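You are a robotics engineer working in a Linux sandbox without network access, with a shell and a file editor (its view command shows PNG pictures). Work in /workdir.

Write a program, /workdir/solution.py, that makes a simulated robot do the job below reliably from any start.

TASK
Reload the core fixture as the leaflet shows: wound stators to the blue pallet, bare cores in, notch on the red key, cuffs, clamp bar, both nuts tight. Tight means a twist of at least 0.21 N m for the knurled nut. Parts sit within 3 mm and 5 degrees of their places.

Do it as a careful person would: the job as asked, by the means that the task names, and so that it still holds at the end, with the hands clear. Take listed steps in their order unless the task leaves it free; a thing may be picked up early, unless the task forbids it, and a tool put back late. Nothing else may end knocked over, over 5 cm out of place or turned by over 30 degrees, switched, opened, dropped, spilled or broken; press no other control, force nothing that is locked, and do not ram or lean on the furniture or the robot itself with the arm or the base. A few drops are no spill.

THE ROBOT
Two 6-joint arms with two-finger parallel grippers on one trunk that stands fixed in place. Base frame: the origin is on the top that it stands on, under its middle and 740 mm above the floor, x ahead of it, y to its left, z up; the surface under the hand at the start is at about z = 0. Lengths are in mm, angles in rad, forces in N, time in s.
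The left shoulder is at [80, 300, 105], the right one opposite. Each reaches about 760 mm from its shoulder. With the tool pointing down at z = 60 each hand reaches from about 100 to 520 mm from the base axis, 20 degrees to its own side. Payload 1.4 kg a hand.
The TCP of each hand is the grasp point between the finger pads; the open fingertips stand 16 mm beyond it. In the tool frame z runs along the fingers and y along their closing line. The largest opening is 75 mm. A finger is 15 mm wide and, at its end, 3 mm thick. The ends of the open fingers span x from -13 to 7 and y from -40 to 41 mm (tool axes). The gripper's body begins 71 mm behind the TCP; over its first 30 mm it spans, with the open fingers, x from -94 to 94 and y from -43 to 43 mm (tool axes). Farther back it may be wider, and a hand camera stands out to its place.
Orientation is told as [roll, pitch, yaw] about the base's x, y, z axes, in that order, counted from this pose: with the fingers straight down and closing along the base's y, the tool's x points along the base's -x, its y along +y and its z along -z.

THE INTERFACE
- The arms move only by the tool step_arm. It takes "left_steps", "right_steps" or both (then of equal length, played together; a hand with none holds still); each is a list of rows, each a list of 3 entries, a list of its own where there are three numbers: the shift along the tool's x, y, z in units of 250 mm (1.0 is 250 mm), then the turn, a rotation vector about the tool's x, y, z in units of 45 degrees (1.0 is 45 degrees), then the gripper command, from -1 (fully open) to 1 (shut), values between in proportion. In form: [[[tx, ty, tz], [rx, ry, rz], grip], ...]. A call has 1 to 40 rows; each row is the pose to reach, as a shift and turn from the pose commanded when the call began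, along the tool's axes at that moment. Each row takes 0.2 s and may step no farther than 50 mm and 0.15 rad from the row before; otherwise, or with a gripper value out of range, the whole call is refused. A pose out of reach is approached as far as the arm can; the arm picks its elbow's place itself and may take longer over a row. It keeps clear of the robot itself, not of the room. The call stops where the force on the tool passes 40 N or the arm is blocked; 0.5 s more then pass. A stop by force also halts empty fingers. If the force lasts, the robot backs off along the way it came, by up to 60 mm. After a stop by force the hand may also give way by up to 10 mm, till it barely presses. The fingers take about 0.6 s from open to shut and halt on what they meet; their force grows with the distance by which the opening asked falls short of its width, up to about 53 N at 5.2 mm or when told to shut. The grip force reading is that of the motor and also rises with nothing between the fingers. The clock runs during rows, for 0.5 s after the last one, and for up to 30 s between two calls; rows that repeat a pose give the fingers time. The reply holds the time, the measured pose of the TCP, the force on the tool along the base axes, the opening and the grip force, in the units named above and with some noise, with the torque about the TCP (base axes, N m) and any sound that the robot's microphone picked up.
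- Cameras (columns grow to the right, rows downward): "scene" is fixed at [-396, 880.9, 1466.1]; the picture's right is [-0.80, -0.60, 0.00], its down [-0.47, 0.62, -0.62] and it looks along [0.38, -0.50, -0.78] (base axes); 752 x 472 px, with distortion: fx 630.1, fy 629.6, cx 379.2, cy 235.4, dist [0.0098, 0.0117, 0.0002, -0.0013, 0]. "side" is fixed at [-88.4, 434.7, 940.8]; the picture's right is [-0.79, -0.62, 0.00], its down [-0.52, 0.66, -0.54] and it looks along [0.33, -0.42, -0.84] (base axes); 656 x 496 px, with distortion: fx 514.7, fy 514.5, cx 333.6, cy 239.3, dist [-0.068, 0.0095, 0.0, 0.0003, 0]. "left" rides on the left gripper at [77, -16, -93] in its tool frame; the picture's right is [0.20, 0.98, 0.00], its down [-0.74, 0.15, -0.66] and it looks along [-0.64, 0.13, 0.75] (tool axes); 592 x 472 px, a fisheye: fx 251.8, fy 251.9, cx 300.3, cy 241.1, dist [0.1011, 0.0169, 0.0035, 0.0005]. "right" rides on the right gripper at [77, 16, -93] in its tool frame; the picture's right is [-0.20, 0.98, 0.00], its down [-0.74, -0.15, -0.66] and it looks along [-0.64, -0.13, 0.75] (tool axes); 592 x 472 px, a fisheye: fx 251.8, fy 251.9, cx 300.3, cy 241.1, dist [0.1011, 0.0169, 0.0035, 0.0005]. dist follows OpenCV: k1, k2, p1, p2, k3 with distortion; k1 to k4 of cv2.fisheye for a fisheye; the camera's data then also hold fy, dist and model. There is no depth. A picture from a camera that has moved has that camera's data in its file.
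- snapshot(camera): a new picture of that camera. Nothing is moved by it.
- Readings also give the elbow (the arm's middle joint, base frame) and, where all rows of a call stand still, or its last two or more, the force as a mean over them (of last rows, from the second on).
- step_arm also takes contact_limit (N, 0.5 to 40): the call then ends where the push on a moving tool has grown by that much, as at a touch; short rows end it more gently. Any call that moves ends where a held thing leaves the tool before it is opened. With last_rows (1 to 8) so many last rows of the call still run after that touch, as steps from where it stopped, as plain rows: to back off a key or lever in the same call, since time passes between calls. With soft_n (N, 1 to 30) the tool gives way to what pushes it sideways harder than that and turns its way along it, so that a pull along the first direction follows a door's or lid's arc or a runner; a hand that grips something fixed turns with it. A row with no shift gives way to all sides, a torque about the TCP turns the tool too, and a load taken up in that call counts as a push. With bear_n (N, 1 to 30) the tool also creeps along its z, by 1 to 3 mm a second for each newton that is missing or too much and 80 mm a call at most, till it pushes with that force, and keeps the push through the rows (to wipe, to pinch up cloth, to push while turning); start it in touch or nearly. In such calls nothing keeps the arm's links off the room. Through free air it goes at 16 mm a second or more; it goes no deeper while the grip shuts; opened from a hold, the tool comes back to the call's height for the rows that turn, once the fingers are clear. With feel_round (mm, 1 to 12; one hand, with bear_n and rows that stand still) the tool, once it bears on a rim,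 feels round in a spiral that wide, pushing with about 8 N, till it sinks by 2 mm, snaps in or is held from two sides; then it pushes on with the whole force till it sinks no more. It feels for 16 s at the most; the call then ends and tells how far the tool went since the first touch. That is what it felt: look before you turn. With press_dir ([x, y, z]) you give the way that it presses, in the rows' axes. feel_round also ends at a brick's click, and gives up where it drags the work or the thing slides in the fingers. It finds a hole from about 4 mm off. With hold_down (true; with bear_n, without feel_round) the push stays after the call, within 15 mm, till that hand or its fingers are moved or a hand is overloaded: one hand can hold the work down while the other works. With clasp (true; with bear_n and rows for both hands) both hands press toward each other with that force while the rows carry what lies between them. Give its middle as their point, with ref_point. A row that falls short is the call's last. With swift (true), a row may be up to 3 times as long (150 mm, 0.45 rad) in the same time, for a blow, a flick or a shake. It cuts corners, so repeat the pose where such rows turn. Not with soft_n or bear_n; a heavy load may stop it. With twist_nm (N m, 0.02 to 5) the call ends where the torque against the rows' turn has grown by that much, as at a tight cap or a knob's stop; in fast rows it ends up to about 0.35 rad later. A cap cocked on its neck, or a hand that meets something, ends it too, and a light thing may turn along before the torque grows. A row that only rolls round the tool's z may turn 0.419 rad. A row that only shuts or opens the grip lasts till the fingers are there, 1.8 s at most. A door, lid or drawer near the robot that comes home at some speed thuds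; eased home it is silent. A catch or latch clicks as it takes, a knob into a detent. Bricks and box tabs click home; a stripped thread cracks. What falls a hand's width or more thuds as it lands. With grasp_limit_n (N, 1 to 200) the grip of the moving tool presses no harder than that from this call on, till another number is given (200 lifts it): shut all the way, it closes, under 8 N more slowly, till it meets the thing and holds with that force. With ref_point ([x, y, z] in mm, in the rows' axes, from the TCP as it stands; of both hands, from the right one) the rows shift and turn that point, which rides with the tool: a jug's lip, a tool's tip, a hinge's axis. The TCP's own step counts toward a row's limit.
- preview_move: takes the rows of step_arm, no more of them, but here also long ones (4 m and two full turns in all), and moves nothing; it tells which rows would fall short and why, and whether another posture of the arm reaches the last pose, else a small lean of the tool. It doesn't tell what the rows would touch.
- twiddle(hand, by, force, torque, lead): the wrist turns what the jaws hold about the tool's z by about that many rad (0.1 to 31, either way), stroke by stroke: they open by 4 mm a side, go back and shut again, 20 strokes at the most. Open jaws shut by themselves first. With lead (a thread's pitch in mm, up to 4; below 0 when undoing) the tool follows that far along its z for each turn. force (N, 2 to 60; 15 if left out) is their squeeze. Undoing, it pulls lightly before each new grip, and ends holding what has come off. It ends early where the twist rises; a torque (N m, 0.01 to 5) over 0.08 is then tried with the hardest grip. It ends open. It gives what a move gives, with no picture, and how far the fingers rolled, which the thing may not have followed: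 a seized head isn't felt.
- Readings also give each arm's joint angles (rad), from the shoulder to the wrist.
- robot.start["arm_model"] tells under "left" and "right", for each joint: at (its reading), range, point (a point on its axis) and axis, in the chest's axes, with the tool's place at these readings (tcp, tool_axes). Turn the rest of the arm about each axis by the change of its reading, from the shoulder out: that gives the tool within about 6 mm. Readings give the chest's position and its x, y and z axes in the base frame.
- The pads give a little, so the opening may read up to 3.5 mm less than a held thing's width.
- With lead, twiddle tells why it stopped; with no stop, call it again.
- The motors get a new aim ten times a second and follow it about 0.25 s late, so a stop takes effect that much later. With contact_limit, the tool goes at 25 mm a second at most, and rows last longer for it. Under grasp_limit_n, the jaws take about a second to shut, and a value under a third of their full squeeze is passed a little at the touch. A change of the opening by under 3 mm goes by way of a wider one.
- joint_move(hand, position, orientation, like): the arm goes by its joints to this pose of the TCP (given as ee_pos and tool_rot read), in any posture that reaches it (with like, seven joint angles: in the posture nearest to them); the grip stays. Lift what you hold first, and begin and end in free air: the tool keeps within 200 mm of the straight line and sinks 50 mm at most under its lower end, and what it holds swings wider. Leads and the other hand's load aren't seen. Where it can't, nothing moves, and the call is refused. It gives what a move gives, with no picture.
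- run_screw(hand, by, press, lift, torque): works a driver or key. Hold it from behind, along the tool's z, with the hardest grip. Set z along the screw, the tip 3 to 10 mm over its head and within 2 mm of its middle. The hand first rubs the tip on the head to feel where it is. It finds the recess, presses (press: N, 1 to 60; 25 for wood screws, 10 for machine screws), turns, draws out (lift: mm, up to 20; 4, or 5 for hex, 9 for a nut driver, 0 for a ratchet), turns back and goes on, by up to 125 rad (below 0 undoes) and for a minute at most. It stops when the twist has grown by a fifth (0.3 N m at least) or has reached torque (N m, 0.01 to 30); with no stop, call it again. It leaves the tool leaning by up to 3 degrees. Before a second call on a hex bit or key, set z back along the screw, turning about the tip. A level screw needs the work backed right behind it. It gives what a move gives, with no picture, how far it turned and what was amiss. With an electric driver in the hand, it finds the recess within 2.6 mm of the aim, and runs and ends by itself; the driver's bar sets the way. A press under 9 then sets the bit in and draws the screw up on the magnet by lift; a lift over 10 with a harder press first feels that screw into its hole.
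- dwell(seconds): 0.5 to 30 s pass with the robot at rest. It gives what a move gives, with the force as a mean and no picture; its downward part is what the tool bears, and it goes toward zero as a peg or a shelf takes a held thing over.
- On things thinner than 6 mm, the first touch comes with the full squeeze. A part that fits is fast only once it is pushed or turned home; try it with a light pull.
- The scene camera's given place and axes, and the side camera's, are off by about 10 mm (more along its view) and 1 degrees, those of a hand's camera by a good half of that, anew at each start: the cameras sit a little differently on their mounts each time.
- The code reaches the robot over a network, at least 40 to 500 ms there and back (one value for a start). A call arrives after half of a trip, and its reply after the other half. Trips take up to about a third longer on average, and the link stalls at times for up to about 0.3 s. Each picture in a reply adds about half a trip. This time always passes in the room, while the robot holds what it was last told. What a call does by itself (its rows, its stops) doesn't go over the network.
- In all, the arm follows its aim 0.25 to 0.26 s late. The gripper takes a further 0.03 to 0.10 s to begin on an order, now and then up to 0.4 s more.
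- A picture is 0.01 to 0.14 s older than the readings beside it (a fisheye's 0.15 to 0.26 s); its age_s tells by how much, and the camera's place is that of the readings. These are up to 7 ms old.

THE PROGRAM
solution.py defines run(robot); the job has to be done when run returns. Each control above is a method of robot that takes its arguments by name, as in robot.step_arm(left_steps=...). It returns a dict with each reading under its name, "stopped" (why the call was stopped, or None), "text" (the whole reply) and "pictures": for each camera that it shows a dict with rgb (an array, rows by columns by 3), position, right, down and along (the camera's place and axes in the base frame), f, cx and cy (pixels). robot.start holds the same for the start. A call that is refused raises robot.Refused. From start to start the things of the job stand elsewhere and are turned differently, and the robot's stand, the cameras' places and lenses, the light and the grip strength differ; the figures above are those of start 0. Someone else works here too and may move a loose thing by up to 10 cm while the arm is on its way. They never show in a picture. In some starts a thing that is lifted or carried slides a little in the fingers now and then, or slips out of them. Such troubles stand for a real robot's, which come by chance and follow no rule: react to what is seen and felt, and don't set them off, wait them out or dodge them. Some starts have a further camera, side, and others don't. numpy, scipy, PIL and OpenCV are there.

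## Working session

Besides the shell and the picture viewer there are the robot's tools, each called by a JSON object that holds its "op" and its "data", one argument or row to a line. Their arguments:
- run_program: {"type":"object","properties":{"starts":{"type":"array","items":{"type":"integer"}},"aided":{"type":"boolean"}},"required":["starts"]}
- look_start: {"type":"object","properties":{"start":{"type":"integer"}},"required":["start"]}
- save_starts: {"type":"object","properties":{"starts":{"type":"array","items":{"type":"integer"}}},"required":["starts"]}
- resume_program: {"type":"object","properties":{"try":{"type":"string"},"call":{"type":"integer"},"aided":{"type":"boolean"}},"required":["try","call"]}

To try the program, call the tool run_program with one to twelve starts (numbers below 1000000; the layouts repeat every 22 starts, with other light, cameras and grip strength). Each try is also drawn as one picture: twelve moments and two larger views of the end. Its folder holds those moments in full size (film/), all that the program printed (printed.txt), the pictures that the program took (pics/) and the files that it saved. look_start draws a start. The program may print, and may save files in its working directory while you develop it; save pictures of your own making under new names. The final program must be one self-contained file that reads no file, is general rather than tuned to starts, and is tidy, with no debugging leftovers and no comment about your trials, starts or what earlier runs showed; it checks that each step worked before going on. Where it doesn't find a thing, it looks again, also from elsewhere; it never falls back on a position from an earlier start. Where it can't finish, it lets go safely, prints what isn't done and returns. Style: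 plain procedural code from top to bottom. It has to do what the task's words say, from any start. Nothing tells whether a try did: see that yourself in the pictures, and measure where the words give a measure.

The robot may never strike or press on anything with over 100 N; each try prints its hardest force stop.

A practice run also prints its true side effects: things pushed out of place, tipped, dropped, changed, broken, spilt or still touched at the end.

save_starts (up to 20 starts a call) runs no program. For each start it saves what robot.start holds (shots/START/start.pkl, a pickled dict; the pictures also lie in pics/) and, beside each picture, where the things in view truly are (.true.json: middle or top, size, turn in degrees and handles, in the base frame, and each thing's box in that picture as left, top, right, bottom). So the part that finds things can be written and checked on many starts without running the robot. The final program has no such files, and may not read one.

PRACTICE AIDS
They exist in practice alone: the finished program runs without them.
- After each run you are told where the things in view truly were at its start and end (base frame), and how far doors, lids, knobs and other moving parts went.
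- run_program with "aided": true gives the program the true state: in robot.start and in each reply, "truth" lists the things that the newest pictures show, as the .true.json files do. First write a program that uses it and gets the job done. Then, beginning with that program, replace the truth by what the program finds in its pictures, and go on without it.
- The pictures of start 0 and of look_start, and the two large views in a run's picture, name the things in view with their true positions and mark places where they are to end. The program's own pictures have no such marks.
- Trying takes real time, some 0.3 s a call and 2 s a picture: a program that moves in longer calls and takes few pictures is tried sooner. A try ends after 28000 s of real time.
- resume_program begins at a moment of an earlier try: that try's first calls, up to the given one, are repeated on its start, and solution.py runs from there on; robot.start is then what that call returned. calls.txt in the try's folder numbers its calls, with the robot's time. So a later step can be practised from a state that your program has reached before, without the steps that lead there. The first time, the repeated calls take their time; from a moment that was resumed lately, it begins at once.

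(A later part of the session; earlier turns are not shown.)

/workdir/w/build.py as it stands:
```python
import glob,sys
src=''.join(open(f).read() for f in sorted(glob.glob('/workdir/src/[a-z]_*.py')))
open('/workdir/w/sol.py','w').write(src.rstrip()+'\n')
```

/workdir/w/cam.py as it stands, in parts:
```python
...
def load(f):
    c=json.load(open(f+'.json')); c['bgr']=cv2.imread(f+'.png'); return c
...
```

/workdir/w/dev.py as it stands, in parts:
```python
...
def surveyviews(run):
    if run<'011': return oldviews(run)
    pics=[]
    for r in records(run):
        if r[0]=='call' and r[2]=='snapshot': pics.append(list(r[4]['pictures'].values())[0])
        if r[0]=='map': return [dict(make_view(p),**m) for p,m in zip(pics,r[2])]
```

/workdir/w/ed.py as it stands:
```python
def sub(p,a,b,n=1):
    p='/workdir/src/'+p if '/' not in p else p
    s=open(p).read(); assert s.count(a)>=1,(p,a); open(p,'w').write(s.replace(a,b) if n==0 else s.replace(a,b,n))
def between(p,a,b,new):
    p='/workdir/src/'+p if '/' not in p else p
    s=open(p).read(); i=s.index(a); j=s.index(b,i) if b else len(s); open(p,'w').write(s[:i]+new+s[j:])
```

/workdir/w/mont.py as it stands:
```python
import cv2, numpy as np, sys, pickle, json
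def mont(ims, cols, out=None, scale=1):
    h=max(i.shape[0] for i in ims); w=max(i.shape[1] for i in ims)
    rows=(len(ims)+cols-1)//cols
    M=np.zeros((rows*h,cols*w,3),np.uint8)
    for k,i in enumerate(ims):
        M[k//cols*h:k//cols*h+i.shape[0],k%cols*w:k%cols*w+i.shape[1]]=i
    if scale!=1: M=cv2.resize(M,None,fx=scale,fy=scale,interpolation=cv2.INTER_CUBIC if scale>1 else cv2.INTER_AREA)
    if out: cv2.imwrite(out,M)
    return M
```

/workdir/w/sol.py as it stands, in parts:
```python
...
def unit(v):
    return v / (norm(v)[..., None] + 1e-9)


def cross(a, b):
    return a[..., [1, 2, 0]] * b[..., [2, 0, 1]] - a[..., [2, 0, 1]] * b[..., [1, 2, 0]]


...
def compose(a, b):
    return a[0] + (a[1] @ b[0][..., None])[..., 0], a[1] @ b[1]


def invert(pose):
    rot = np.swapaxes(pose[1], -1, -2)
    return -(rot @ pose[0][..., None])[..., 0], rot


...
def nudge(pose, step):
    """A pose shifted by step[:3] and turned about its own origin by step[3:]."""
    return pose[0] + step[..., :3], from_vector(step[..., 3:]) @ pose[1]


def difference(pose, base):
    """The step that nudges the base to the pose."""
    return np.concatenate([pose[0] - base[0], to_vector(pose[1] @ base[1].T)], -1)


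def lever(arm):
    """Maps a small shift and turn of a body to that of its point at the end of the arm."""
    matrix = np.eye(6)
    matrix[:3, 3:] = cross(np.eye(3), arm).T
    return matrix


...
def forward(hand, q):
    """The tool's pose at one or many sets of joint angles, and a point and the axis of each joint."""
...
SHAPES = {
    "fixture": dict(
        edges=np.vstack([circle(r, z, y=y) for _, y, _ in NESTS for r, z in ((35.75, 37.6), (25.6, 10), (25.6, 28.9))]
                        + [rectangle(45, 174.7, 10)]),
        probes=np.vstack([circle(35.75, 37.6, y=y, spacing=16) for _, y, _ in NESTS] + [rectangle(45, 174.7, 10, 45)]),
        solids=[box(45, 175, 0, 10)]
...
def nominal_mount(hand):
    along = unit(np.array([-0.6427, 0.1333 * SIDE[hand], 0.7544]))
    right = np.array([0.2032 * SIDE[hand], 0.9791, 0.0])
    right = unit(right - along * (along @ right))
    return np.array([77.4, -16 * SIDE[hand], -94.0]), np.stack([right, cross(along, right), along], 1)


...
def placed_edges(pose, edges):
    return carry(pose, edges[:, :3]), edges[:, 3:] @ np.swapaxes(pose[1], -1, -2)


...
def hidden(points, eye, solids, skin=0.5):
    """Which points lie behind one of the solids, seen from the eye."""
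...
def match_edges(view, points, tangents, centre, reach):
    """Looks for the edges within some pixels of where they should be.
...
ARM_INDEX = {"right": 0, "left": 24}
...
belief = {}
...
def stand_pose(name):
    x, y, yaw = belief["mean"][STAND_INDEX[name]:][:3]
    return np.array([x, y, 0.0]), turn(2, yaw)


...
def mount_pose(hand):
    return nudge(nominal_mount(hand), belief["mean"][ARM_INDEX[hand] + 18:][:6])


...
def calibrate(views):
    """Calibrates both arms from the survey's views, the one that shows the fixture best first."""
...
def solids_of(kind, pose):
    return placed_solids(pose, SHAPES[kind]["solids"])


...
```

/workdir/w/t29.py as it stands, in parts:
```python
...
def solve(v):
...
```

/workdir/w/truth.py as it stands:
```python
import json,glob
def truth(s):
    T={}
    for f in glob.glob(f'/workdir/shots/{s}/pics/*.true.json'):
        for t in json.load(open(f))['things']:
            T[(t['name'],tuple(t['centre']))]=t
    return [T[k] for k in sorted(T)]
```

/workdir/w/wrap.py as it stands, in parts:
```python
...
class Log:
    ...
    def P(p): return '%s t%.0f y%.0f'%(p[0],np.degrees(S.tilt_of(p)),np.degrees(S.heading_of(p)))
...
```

```bash
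cd /workdir/w; cat > t30.py <<'E'
from dev import *
import glob
D={f[4:-4]:pickle.load(open(f,'rb')) for f in sorted(glob.glob('cam_015*.pkl'))}
def feats(hand,q,way,W,c,terms):
    (p,R),P,A=forward(hand,q); J=np.vstack([cross(A,c-P).T,A.T]); F={}
    lev=lambda X: cross(A,X-P)[:,2]/1000
    com=p+R@np.array([-30,0,-110.])
    for j in range(6):
        F['off%d'%j]=(J[:,j],.035,1); F['play%d'%j]=(J[:,j]*way[j],.003,1)
    Jm=lever(c-(p+R@nominal_mount(hand)[0]))@np.kron(np.eye(2),R)
    for j in range(6): F['m%d'%j]=(Jm[:,j],.6 if j<3 else .002,1)
    if 'grav' in terms:
        for j in (1,2,3,4,5): F['g%d'%j]=(J[:,j]*lev(com)[j],.2,terms['grav'])
        F['ge']=(J[:,1]*lev(P[2])[1],.2,terms['grav'])
    if 'load' in terms:
        for j in (1,2,3,4): F['w%d'%j]=(J[:,j]*lev(p)[j]*W,.05,terms['load'])
    if 'base' in terms:
        L=lever(c-P[0])
        for j in range(5): F['b%d'%j]=(L[:,j],3 if j<3 else .01,terms['base'])
    if 'gain' in terms:
        for j in range(6): F['k%d'%j]=(J[:,j]*(q[j]-[0,.4,1.4,1.4,1.57,0][j]),.01,terms['gain'])
    if 'ecc' in terms:
        for j in range(6):
            F['s%d'%j]=(J[:,j]*np.sin(q[j]),.01,terms['ecc']); F['c%d'%j]=(J[:,j]*np.cos(q[j]),.01,terms['ecc'])
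    if 'len' in terms:
        for j in (1,2,3): F['l%d'%j]=(np.r_[unit(P[j+1]-P[j]),0,0,0],2,terms['len'])
        for j in range(3): F['t%d'%j]=(np.r_[R[:,j],0,0,0],2,terms['len'])
    return F,J
def fit(terms,show=(),sd=.002,train=None):
    idx={}; pri=[]; rows=[]
    for run,(b,S,R) in D.items():
        belief.update(b); seen=set()
        for r in S+R:
            if r['hits']/r['seen']<.56 or r['hits']<90: continue
            key=(r['hand'],)+tuple((r['joints']/.06).round())
            if key in seen: continue
            seen.add(key); h=r['hand']; q0=r['joints']+belief['mean'][ARM_INDEX[h]:][:6]; c=r['c']
            cam0=compose(forward(h,q0)[0],mount_pose(h)); y=difference(compose(r['cam'],compose(invert(cam0),(c,np.eye(3)))),(c,np.eye(3)))
            W=SHAPES[r['held']]['weight'] if r['held'] else 0
            F,J=feats(h,q0,r['way'],W,c,terms); cols=[]
            L=-lever(c-stand_pose('fixture')[0])
            for j in (0,1,5): F['f%d'%j]=(L[:,j],10 if j<3 else .03,2)
            if 'fz' in terms:
                for j in (2,3,4): F['f%d'%j]=(L[:,j],3 if j<3 else .01,2)
            for k,(v,s,lvl) in F.items():
                kk=(k,) if lvl==0 else (k,run,h) if lvl==1 else (k,run)
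                if kk not in idx: idx[kk]=len(idx); pri.append(s)
                cols.append((idx[kk],v))
            C=np.linalg.inv(r['H']*.2+np.diag(1/np.array([8,8,8,.04,.04,.04])**2))+J@J.T*sd**2
            rows.append((cols,y,np.linalg.inv(C),r,run))
    N=len(idx); A=np.zeros((len(rows),6,N))
    for i,(cols,*_) in enumerate(rows):
        for j,v in cols: A[i,:,j]=v
    Y=np.array([r[1] for r in rows]); Wm=np.array([r[2] for r in rows]); w=np.ones(len(rows)); sv=np.array([r[3]['n']<17 for r in rows])
    for it in range(4):
        WA=Wm@A*w[:,None,None]; H=A.reshape(-1,N).T@WA.reshape(-1,N)+np.diag(1/np.array(pri)**2); x=np.linalg.solve(H,WA.reshape(-1,N).T@Y.ravel()); E=Y-A@x; chi=np.einsum('ni,nij,nj->n',E,Wm,E); w=1/(1+chi/20)
    ev=(20*np.log(1+chi/20)).sum()+((x/pri)**2).sum()+np.linalg.slogdet(H*np.outer(pri,pri))[1]-np.linalg.slogdet(Wm)[1].sum()
    print(terms,'n',len(rows),'ev %.0f'%ev,'chi %.1f'%np.median(chi),'rms work',np.sqrt((E[~sv,:3]**2).mean(0)),(np.sqrt((E[~sv,3:]**2).mean(0))*1000).round(1),'survey',np.sqrt((E[sv,:3]**2).mean(0)))
    sdv=np.sqrt(np.diag(np.linalg.inv(H)))
    for s in show:
        for name in sorted({k[0] for k in idx if k[0].rstrip('0123456789e')==s}):
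            I=[i for k,i in idx.items() if k[0]==name]; m=1 if pri[I[0]]>.5 else 1000; print('   ',name,(x[I]*m).round(1),'sd %.1f'%(sdv[I].mean()*m))
    return rows,E,x,idx
if __name__=='__main__':
    fit({}); fit(dict(load=0),'w'); fit(dict(grav=0),'g'); fit(dict(grav=0,load=0),'gw'); fit(dict(grav=1,load=0),'g'); fit(dict(base=1,load=0),'b'); fit(dict(gain=1,load=0),'k'); fit(dict(ecc=1,load=0)); fit(dict(len=1,load=0),'lt'); fit(dict(fz=1,load=0),'f')
E
python t30.py
```

```text
{} n 296 ev -6116 chi 6.9 rms work [1.2 0.9 1.7] [ 7.2 17.6  3.6] survey [3.  1.6 2.9]
{'load': 0} n 296 ev -6161 chi 6.8 rms work [1.2 0.9 1.6] [ 7.2 17.6  3.5] survey [2.9 1.6 2.7]
    w1 [-5.3] sd 1.1
    w2 [-0.] sd 1.2
    w3 [-25.1] sd 7.2
    w4 [-29.9] sd 5.1
{'grav': 0} n 296 ev -6214 chi 6.6 rms work [1.2 0.9 1.6] [ 7.5 17.3  3.6] survey [2.8 1.5 2.9]
    g1 [-31.9] sd 25.7
    g2 [32.3] sd 26.7
    g3 [-150.7] sd 23.5
    g4 [-59.5] sd 16.8
    g5 [-295.8] sd 146.8
    ge [-5.] sd 26.0
{'grav': 0, 'load': 0} n 296 ev -6237 chi 6.3 rms work [1.2 0.8 1.6] [ 7.4 17.2  3.6] survey [2.8 1.5 2.8]
    g1 [-32.8] sd 25.7
    g2 [29.2] sd 26.7
    g3 [-143.4] sd 24.5
    g4 [-55.5] sd 16.8
    g5 [-309.2] sd 146.9
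    ge [-0.9] sd 26.0
    w1 [-3.1] sd 1.1
    w2 [-1.2] sd 1.2
    w3 [-8.6] sd 7.8
    w4 [-30.1] sd 5.1
{'grav': 1, 'load': 0} n 296 ev -6184 chi 5.9 rms work [1.2 0.8 1.5] [ 7.4 17.2  3.6] survey [2.8 1.6 2.8]
    g1 [ -67.1   49.2 -122.5  -61.4  -14.2  -30.4   24.7   67.8  -11.3  106.6] sd 72.2
    g2 [160.3 -10.1  48.7 -40.   97.5  -0.1 -64.6  14.4   7.3 -84.7] sd 81.0
    g3 [-157.7   -2.7 -115.  -123.3 -161.9  -66.  -243.  -181.1 -126.  -104.3] sd 81.8
    g4 [  68.1  -82.4  -54.4 -108.4  -52.9   51.6 -151.3 -102.5 -118.2   82.8] sd 54.9
    g5 [ -68.3  -87.  -166.4  -37.3 -108.2   -5.1  -23.4   10.9  -43.7   27.2] sd 192.1
    ge [  61.9 -118.   102.2    0.8  -26.5  -37.6  -52.4 -139.8  -15.3 -115.4] sd 73.4
{'base': 1, 'load': 0} n 296 ev -6980 chi 2.7 rms work [0.9 0.8 1.1] [ 6.3 10.1  3.5] survey [1.3 1.3 2.3]
    b0 [-0.   0.   0.2 -0.1  0.  -0.   0.1 -0.1 -0.1  0. ] sd 2.9
    b1 [-2.5  2.3 -2.8  3.  -1.2  1.2 -3.8  4.   1.4 -1.6] sd 2.1
    b2 [-1.8 -3.  -0.4 -4.8 -2.9 -1.3 -6.1 -2.  -4.8 -3.7] sd 1.6
    b3 [ 1.8  0.2 -3.   1.2 -0.3 -3.6 -5.3  7.7 -5.  -7.1] sd 2.6
    b4 [-26.7 -17.8 -22.  -30.  -19.8 -24.  -12.2 -13.   -8.6 -24.2] sd 2.6
{'gain': 1, 'load': 0} n 296 ev -6236 chi 5.8 rms work [1.1 0.8 1.5] [ 7.3 17.4  3.3] survey [2.7 1.2 2.9]
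    k0 [ 1.5  7.  -5.2  2.  -0.9  0.   0.8  5.3 -3.2 -9.2] sd 2.0
    k1 [ 3.9 13.2 -2.4  5.8  8.5 12.7  6.3  4.7 -0.7  1.8] sd 3.7
    k2 [  2.   -5.4  -0.4 -12.1  -0.2  -3.4   0.9 -19.8  -5.9   0.5] sd 2.9
    k3 [ -2.2   3.6   4.7  -1.8   2.6   3.5  17.3 -10.5  -4.9  -0.1] sd 5.7
    k4 [ 6.3 -1.1 -1.3 -4.1 -2.5  2.3 -7.9 -2.4 -5.5  4.2] sd 3.5
    k5 [ 0.4 -2.1 -2.9 -1.7 -0.4 -1.4 -0.8 -0.7  1.2  1.7] sd 0.9
{'ecc': 1, 'load': 0} n 296 ev -6227 chi 5.5 rms work [1.1 0.8 1.5] [ 7.2 16.9  3.1] survey [2.6 1.2 2.8]
{'len': 1, 'load': 0} n 296 ev -6338 chi 5.8 rms work [1.1 0.8 1.6] [ 6.9 17.2  3.5] survey [2.6 1.7 2.7]
    l1 [ 0.9 -1.3 -0.1 -1.1 -0.1  0.4  0.1 -2.1 -1.6 -0. ] sd 0.7
    l2 [ 1.2 -3.9  1.  -5.4 -0.8 -3.7  0.8 -4.2 -0.8  1.3] sd 0.8
    l3 [-0.4  1.5 -0.3 -0.6  0.1  0.3  3.1 -0.6 -0.3 -2.6] sd 1.5
    t0 [ 3.  -0.4  1.5  1.6  1.7  0.9  1.9  1.4  1.8  0.7] sd 0.7
    t1 [-0.3 -0.1  0.1  0.4  0.  -0.5 -0.5 -1.4  0.  -1.2] sd 0.7
    t2 [-0.8 -3.2 -2.3 -2.2 -2.1 -1.8 -1.3 -4.1 -2.8  0.2] sd 1.0
{'fz': 1, 'load': 0} n 296 ev -6801 chi 3.8 rms work [1.  0.8 1.2] [ 6.6 10.5  3.6] survey [2.6 1.5 2.4]
    f0 [-2.3 -4.  -2.  -0.1 -0.5] sd 0.4
    f1 [3.3 0.  1.3 1.4 1.6] sd 0.4
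    f2 [-1.   1.8  0.1  7.3  0.7] sd 1.1
    f3 [-0.3  3.5  0.5  5.6  2.6] sd 1.2
    f4 [23.4 25.3 21.  12.7 15.5] sd 1.8
    f5 [ 1.5 -1.9 -0.7 -7.  -4. ] sd 1.6
```

```bash
cd /workdir/w; cat > t31.py <<'E'
from t30 import *
fit(dict(base=0,load=0),'bw'); fit(dict(base=0,grav=0,load=0),'bgw'); fit(dict(base=1,grav=0,load=0,fz=1),'bgwf'); fit(dict(base=1,grav=0,load=0,len=0),'lt'); fit(dict(base=1,grav=0,load=0,gain=0),'k')
rows,E,x,idx=fit(dict(load=0,grav=0))
a=np.array([[r[3]['cam'][0][0]-245,r[3]['cam'][0][2],e[4]*1000,np.degrees(r[3]['joints'][0])] for r,e in zip(rows,E)])
for lo in range(-200,200,40):
    k=(a[:,0]>=lo)&(a[:,0]<lo+40)
    if k.any(): print('camx',lo,k.sum(),np.median(a[k,2]).round(1),a[k,2].std().round(1))
for lo in range(-60,120,20):
    k=(a[:,3]>=lo)&(a[:,3]<lo+20)
    if k.any(): print('q1',lo,k.sum(),np.median(a[k,2]).round(1),a[k,2].std().round(1))
E
python t31.py
```

```text
{'base': 0, 'load': 0} n 296 ev -6774 chi 4.3 rms work [1.  0.9 1.3] [ 6.9 10.8  3.6] survey [2.7 1.5 2.5]
    b0 [-0.1] sd 2.5
    b1 [-0.4] sd 2.5
    b2 [-5.2] sd 0.5
    b3 [-1.9] sd 0.5
    b4 [-20.5] sd 0.8
    w1 [-4.] sd 1.0
    w2 [-2.9] sd 1.2
    w3 [-22.2] sd 6.7
    w4 [-19.7] sd 4.9
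{'base': 0, 'grav': 0, 'load': 0} n 296 ev -6834 chi 3.8 rms work [1.  0.8 1.2] [ 7.1 10.8  3.6] survey [2.7 1.5 2.6]
    b0 [-0.] sd 2.5
    b1 [-0.4] sd 2.5
    b2 [-4.2] sd 0.6
    b3 [-1.3] sd 0.5
    b4 [-20.8] sd 0.8
    g1 [-41.7] sd 24.9
    g2 [43.1] sd 26.5
    g3 [-142.8] sd 23.8
    g4 [-102.1] sd 16.5
    g5 [-285.7] sd 141.8
    ge [21.6] sd 25.2
    w1 [-2.8] sd 1.1
    w2 [-2.9] sd 1.2
    w3 [-7.3] sd 7.3
    w4 [-19.5] sd 4.9
{'base': 1, 'grav': 0, 'load': 0, 'fz': 1} n 296 ev -7076 chi 2.5 rms work [1.  0.8 1.1] [6.4 9.9 3.5] survey [1.4 1.2 2.4]
    b0 [ 0.   0.1  0.3  0.   0.1  0.1  0.1 -0.  -0.1  0.1] sd 2.9
    b1 [-2.4  2.2 -2.7  2.7 -1.1  1.  -3.5  3.6  1.7 -1.9] sd 2.1
    b2 [ 1.4 -0.9  1.8 -1.7  0.1  0.4 -1.5 -0.6 -1.6  0.2] sd 2.4
    b3 [ 4.7  0.9  2.5  3.6  1.5 -4.3 -3.   2.7 -0.4 -7.9] sd 5.4
    b4 [-12.8  -4.   -5.6 -13.   -5.3 -11.7  -1.2  -5.9   3.5 -14.2] sd 5.9
    g1 [-43.3] sd 24.8
    g2 [67.8] sd 26.4
    g3 [-177.4] sd 23.8
    g4 [-105.4] sd 16.8
    g5 [-222.6] sd 140.0
    ge [27.4] sd 25.2
    w1 [-3.1] sd 1.1
    w2 [0.] sd 1.2
    w3 [8.1] sd 7.6
    w4 [-16.5] sd 4.9
    f0 [-1.5 -3.9 -1.8 -0.9 -0.3] sd 2.3
    f1 [ 1.9 -0.5  0.7 -0.8  2.3] sd 2.5
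    f2 [-0.4 -0.1 -0.5  2.2  1.4] sd 2.0
    f3 [1.6 5.3 1.2 1.7 3.6] sd 4.9
    f4 [15.7 17.8 15.7 11.3 13.5] sd 5.7
    f5 [ 2.3 -0.3  0.4  0.2 -4.6] sd 6.7
{'base': 1, 'grav': 0, 'load': 0, 'len': 0} n 296 ev -7122 chi 2.3 rms work [0.9 0.8 1.1] [6.3 9.8 3.5] survey [1.3 1.3 2.4]
    l1 [-0.2] sd 0.2
    l2 [1.] sd 0.3
    l3 [1.9] sd 0.8
    t0 [1.7] sd 0.2
    t1 [-0.3] sd 0.2
    t2 [-1.7] sd 0.4
{'base': 1, 'grav': 0, 'load': 0, 'gain': 0} n 296 ev -7034 chi 2.6 rms work [1.  0.8 1.1] [ 6.3 10.   3.5] survey [1.3 1.2 2.3]
    k0 [-0.3] sd 0.5
    k1 [0.3] sd 7.8
    k2 [0.5] sd 0.9
    k3 [5.6] sd 2.2
    k4 [-1.8] sd 2.8
    k5 [-0.1] sd 0.2
{'load': 0, 'grav': 0} n 296 ev -6237 chi 6.3 rms work [1.2 0.8 1.6] [ 7.4 17.2  3.6] survey [2.8 1.5 2.8]
camx -200 1 -16.1 0.0
camx -160 2 -3.7 2.1
camx -120 13 -29.5 17.8
camx -80 75 -15.4 9.6
camx -40 82 -12.9 8.8
camx 0 51 -12.1 7.1
camx 40 28 -6.3 10.7
camx 80 15 -10.2 11.4
camx 120 12 -9.0 6.5
camx 160 12 -8.9 9.1
q1 -60 11 -11.8 8.2
q1 -40 20 -8.9 10.8
q1 -20 44 -9.2 13.8
q1 0 33 -10.9 6.2
q1 20 39 -13.4 10.5
q1 40 59 -15.9 10.7
q1 60 72 -14.9 9.3
q1 80 15 -13.2 9.0
```

```bash
cd /workdir/w; cat > t32.py <<'E'
from dev import *
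for run in ['015_start131','015_start101','015_start110','015_start100','015_start134']:
    b,S,R=pickle.load(open(f'cam_{run}.pkl','rb')); V=surveyviews(run); calibrate(V); belief.update(b); o=[]
    for r in S:
        v=V[r['n']]; v['pose']=r['cam']; res=[]
        for name in ('fixture','pallet'):
            pose=stand_pose(name); Hs=None
            for reach in (3,2,1.5,1,1,1):
                P,T=placed_edges(pose,SHAPES[name]['edges']); k=~hidden(P,v['pose'][0],solids_of(name,pose)); H,p,n,h=match_edges(v,P[k],T[k],pose[0],reach)
                pr=np.diag(1/np.array([8,8,8,.05,.05,.05])**2); pose=nudge(pose,np.linalg.solve(H+pr,p-pr@difference(pose,stand_pose(name))))
            res.append((difference(pose,stand_pose(name)),n,h))
        if min(res[0][2],res[1][2])>120: o.append(np.r_[res[1][0][2]-res[0][0][2],(res[1][0][3:5]-res[0][0][3:5])*1000])
    print(run,np.round(o).astype(int).tolist())
E
python t32.py; python - <<'E'
import pickle,numpy as np
d=pickle.load(open('/workdir/shots/0/start.pkl','rb')); print(d.keys()); print(d['arm_model']['left'])
E
```

```text
015_start131 [[-3, 2, 6], [3, -4, 3], [-3, -32, -2], [2, 17, 7]]
015_start101 [[1, -1, 1], [1, 4, 4], [-1, -8, -11]]
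015_start110 [[0, 3, 8], [2, -11, -9], [0, 5, 7], [-1, 20, -5], [-2, -13, 4]]
015_start100 [[1, -1, -21], [3, -12, -18], [2, 10, 11], [-1, -6, 5]]
015_start134 [[-2, -3, 25], [0, 0, 4], [-1, 14, 25], [-2, -17, 2]]
dict_keys(['stopped', 'text', 'clock', 'left_ee_pos', 'left_tool_rot', 'left_contact_force', 'left_wrist_torque', 'left_gripper_width', 'left_grasp_force', 'left_joint angles', 'left_elbow', 'right_ee_pos', 'right_tool_rot', 'right_contact_force', 'right_wrist_torque', 'right_gripper_width', 'right_grasp_force', 'right_joint angles', 'right_elbow', 'chest position', 'chest axes', 'pictures', 'arm_model'])
{'at': [0.0103, 0.44104, 0.0, 1.31947, 1.3919, 1.5619, 0.01396], 'range': [[-2.58309, 3.01942], [-1.53589, 2.05949], [0.0, 0.0], [0.03491, 3.05433], [-1.53589, 1.53589], [0.03491, 3.10669], [-2.05949, 2.05949]], 'point': [[60.0, 300.0, -40.9], [80.0, 299.8, 0.0], [80.0, 299.8, 0.0], [192.7, 298.6, 238.8], [444.6, 296.0, 251.5], [483.3, 295.6, 177.1], [443.4, 295.7, 142.2]], 'axis': [[0.0, 0.0, -1.0], [0.0103, 0.9999, 0.0], [0.0, 0.0, 0.0], [0.0103, 0.9999, 0.0], [0.0103, 0.9999, 0.0], [0.9999, -0.0103, -0.0109], [0.011, 0.0087, 0.9999]], 'slides': [False, False, False, False, False, False, False], 'tcp': [398.0, 294.4, 11.7], 'tool_axes': [[-0.9999, -0.0036, 0.011], [-0.0037, 1.0, -0.0087], [-0.011, -0.0087, -0.9999]]}
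```

```bash
cd /workdir/w; python - <<'E'
from ed import *
sub('/workdir/w/t30.py',"    if 'load' in terms:","""    if 'sgn' in terms:
        for j in (3,4,5): F['n%d'%j]=(J[:,j]*np.tanh(lev(com)[j]/terms.get('sw',.01)),.01,terms['sgn'])
    if 'lin' in terms:
        for j in (1,2,3,4): F['g%d'%j]=(J[:,j]*(lev(com)[j]+lev(p)[j]*W/terms.get('mg',10)),terms.get('gs',.2),terms['lin'])
    if 'tool' in terms:
        for j in range(3): F['t%d'%j]=(np.r_[R[:,j],0,0,0],2,terms['tool'])
    if 'load' in terms:""")
E
cat > t31.py <<'E'
from t30 import *
B=dict(base=1,fz=1)
fit(dict(B)); fit(dict(B,sgn=0),'n'); fit(dict(B,sgn=0,sw=.03),'n'); fit(dict(B,lin=0),'g'); fit(dict(B,lin=0,mg=20),'g'); fit(dict(B,lin=0,sgn=0),'gn'); fit(dict(B,lin=1),'g'); fit(dict(B,lin=0,tool=0),['t','g']);fit(dict(B,lin=0,tool=1),['t','m','play']); 
for sd in (.0005,.001,.003): fit(dict(B,lin=0,tool=0),sd=sd)
E
python t31.py
```

```text
{'base': 1, 'fz': 1} n 296 ev -7002 chi 2.8 rms work [1.  0.8 1.1] [6.4 9.9 3.5] survey [1.3 1.4 2.3]
{'base': 1, 'fz': 1, 'sgn': 0} n 296 ev -7056 chi 2.7 rms work [1.  0.8 1.1] [6.3 9.9 3.5] survey [1.3 1.3 2.3]
    n3 [-2.8] sd 0.4
    n4 [-2.6] sd 0.5
    n5 [-5.8] sd 1.9
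{'base': 1, 'fz': 1, 'sgn': 0, 'sw': 0.03} n 296 ev -7072 chi 2.6 rms work [1.  0.8 1.1] [6.5 9.9 3.5] survey [1.3 1.4 2.3]
    n3 [-5.3] sd 0.6
    n4 [-4.7] sd 0.7
    n5 [-10.4] sd 5.1
{'base': 1, 'fz': 1, 'lin': 0} n 296 ev -7084 chi 2.5 rms work [1.  0.8 1.1] [6.5 9.9 3.5] survey [1.3 1.3 2.4]
    g1 [-19.8] sd 3.4
    g2 [-1.6] sd 9.3
    g3 [-112.3] sd 15.7
    g4 [-110.6] sd 15.8
{'base': 1, 'fz': 1, 'lin': 0, 'mg': 20} n 296 ev -7082 chi 2.6 rms work [1.  0.8 1.1] [6.5 9.9 3.5] survey [1.3 1.3 2.4]
    g1 [-21.] sd 3.8
    g2 [9.5] sd 14.5
    g3 [-128.] sd 17.6
    g4 [-112.8] sd 16.4
{'base': 1, 'fz': 1, 'lin': 0, 'sgn': 0} n 296 ev -7083 chi 2.6 rms work [1.  0.8 1.1] [6.4 9.9 3.5] survey [1.3 1.2 2.4]
    g1 [-19.1] sd 3.4
    g2 [-0.3] sd 9.3
    g3 [-36.6] sd 29.4
    g4 [-108.8] sd 23.8
    n3 [-2.1] sd 0.7
    n4 [-0.2] sd 0.7
    n5 [-4.4] sd 2.0
{'base': 1, 'fz': 1, 'lin': 1} n 296 ev -6988 chi 2.4 rms work [1.  0.8 1. ] [ 6.3 10.1  3.5] survey [1.4 1.3 2.4]
    g1 [  5.2 -35.4  -1.4  -7.4 -24.4 -40.5   9.6 -22.7 -26.5 -26.5] sd 12.7
    g2 [  3.7 -16.1   0.7 -21.3  21.4 -20.8 -17.  -10.   -2.6  -6.5] sd 35.3
    g3 [-141.1  -54.2  -60.1   12.  -142.   -86.5 -116.2 -226.1 -105.3 -139. ] sd 63.8
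    g4 [ -79.5 -107.   -82.3 -104.9 -121.1  -94.9 -129.1  -85.2  -86.8 -164.2] sd 53.0
{'base': 1, 'fz': 1, 'lin': 0, 'tool': 0} n 296 ev -7143 chi 2.4 rms work [0.9 0.8 1.1] [6.3 9.8 3.5] survey [1.3 1.2 2.5]
    t0 [1.6] sd 0.2
    t1 [-0.3] sd 0.2
    t2 [-1.5] sd 0.4
    g1 [-19.3] sd 3.4
    g2 [1.2] sd 9.3
    g3 [-101.1] sd 16.2
    g4 [-89.4] sd 18.4
{'base': 1, 'fz': 1, 'lin': 0, 'tool': 1} n 296 ev -7105 chi 2.4 rms work [0.9 0.7 1.1] [6.3 9.8 3.5] survey [1.3 1.3 2.4]
    t0 [2.4 0.2 1.3 1.9 1.4 1.4 1.8 1.4 1.8 0.8] sd 0.6
    t1 [-0.2  0.1  0.2  0.4  0.  -0.7 -0.5 -0.4  0.1 -1.3] sd 0.7
    t2 [-0.4 -0.6 -1.1  0.1 -1.3 -1.4 -0.7 -0.5 -1.6 -2.3] sd 1.0
    m0 [0.2 0.  0.1 0.2 0.1 0.1 0.2 0.1 0.2 0.1] sd 0.6
    m1 [-0.   0.   0.   0.   0.  -0.1 -0.  -0.   0.  -0.1] sd 0.6
    m2 [-0.  -0.1 -0.1  0.  -0.1 -0.1 -0.1 -0.  -0.1 -0.2] sd 0.6
    m3 [ 2.1  0.2 -0.5  0.9  0.8 -2.5  0.4 -3.3  1.2 -3.9] sd 1.0
    m4 [-4.3 -0.2 -2.  -4.8 -1.3 -1.4 -1.1  0.5 -1.3 -4. ] sd 1.1
    m5 [ 0.1 -0.  -0.  -0.1  0.   0.1  0.1  0.   0.   0.2] sd 2.0
    play0 [-1.4 -2.2 -2.  -0.4 -2.2 -2.2 -0.9 -1.3 -1.8 -1. ] sd 0.7
    play1 [-1.6 -0.1 -0.3 -0.  -0.6 -1.  -1.2 -0.1 -0.8 -1.6] sd 0.8
    play2 [ 0.8 -1.4 -0.2  0.1  0.1 -0.9 -0.3  0.4 -0.4 -0.6] sd 0.8
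    play3 [ 0.3 -0.4 -2.8 -2.2 -0.9 -0.8  0.4  0.6  0.9 -0.1] sd 0.7
    play4 [-0.9 -1.2 -2.1 -1.6 -1.5 -0.6 -0.7 -1.5 -0.9 -0.4] sd 0.8
    play5 [-1.2 -0.6 -4.2 -2.1 -1.6 -1.7 -1.2 -0.7  0.2 -0.8] sd 0.8
{'base': 1, 'fz': 1, 'lin': 0, 'tool': 0} n 296 ev -7223 chi 7.1 rms work [1.  0.8 1.1] [6.5 9.9 3.7] survey [1.3 1.4 2.6]
{'base': 1, 'fz': 1, 'lin': 0, 'tool': 0} n 296 ev -7416 chi 4.4 rms work [1.  0.7 1.1] [6.3 9.8 3.6] survey [1.3 1.3 2.5]
{'base': 1, 'fz': 1, 'lin': 0, 'tool': 0} n 296 ev -6746 chi 1.7 rms work [0.9 0.8 1.1] [6.3 9.8 3.5] survey [1.4 1.2 2.4]
```

```bash
cd /workdir; cp -r src w/src_015; grep -n "forward(\|inverse(" src/*.py | cut -c1-170
```

```text
src/a_geom.py:94:def forward(hand, q):
src/a_geom.py:113:def inverse(hand, pose):
src/d_calib.py:38:    view["tool"], view["points"], view["axes"] = forward(hand, view["joints"] + joint_error(hand, view["way"]))
src/f_motion.py:13:        arms[hand].update(joints=inverse(hand, (np.array(reply[hand + "_ee_pos"]), rot)),
src/f_motion.py:31:    return forward(hand, true_joints(hand))[0]
src/f_motion.py:36:    _, points, axes = forward(hand, q)
src/f_motion.py:43:    return jacobian(hand, q, forward(hand, q)[0][0])[2] * SHAPES[part["kind"]]["weight"] / STIFFNESS if part else 0 * q
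src/f_motion.py:50:        (places, rots), _, _ = forward(hand, np.linspace(start, end, 9))
src/f_motion.py:55:        shifts, rots = compose(invert(forward(hand, arm["aim"])[0]), forward(hand, chunk)[0])
src/f_motion.py:118:    position, rot = forward(hand, arm["aim"])[0]
src/f_motion.py:129:    (position, rot), _, axes = forward(hand, q)
src/f_motion.py:131:    options = np.vstack([inverse(hand, (position + height * upward, from_vector(-leans * axes[1]) @ rot)), q])
src/f_motion.py:160:    shoulder, elbow = np.moveaxis(forward(hand, q)[1][..., 1:3, None, :], -3, 0)
src/f_motion.py:169:    places = carry(forward(hand, steps)[0], points)
src/f_motion.py:247:            follow(robot, hand, [inverse(hand, pose)], 40)
src/g_plan.py:25:    points, q = gripper_points(hand, opening), inverse(hand, tools)
src/g_plan.py:49:        q, off = inverse(hand, tools), np.arccos(np.clip(-ray @ sight, -1, 1))
src/h_task.py:85:    return inverse(hand, compose(pose, invert(hold)))
```

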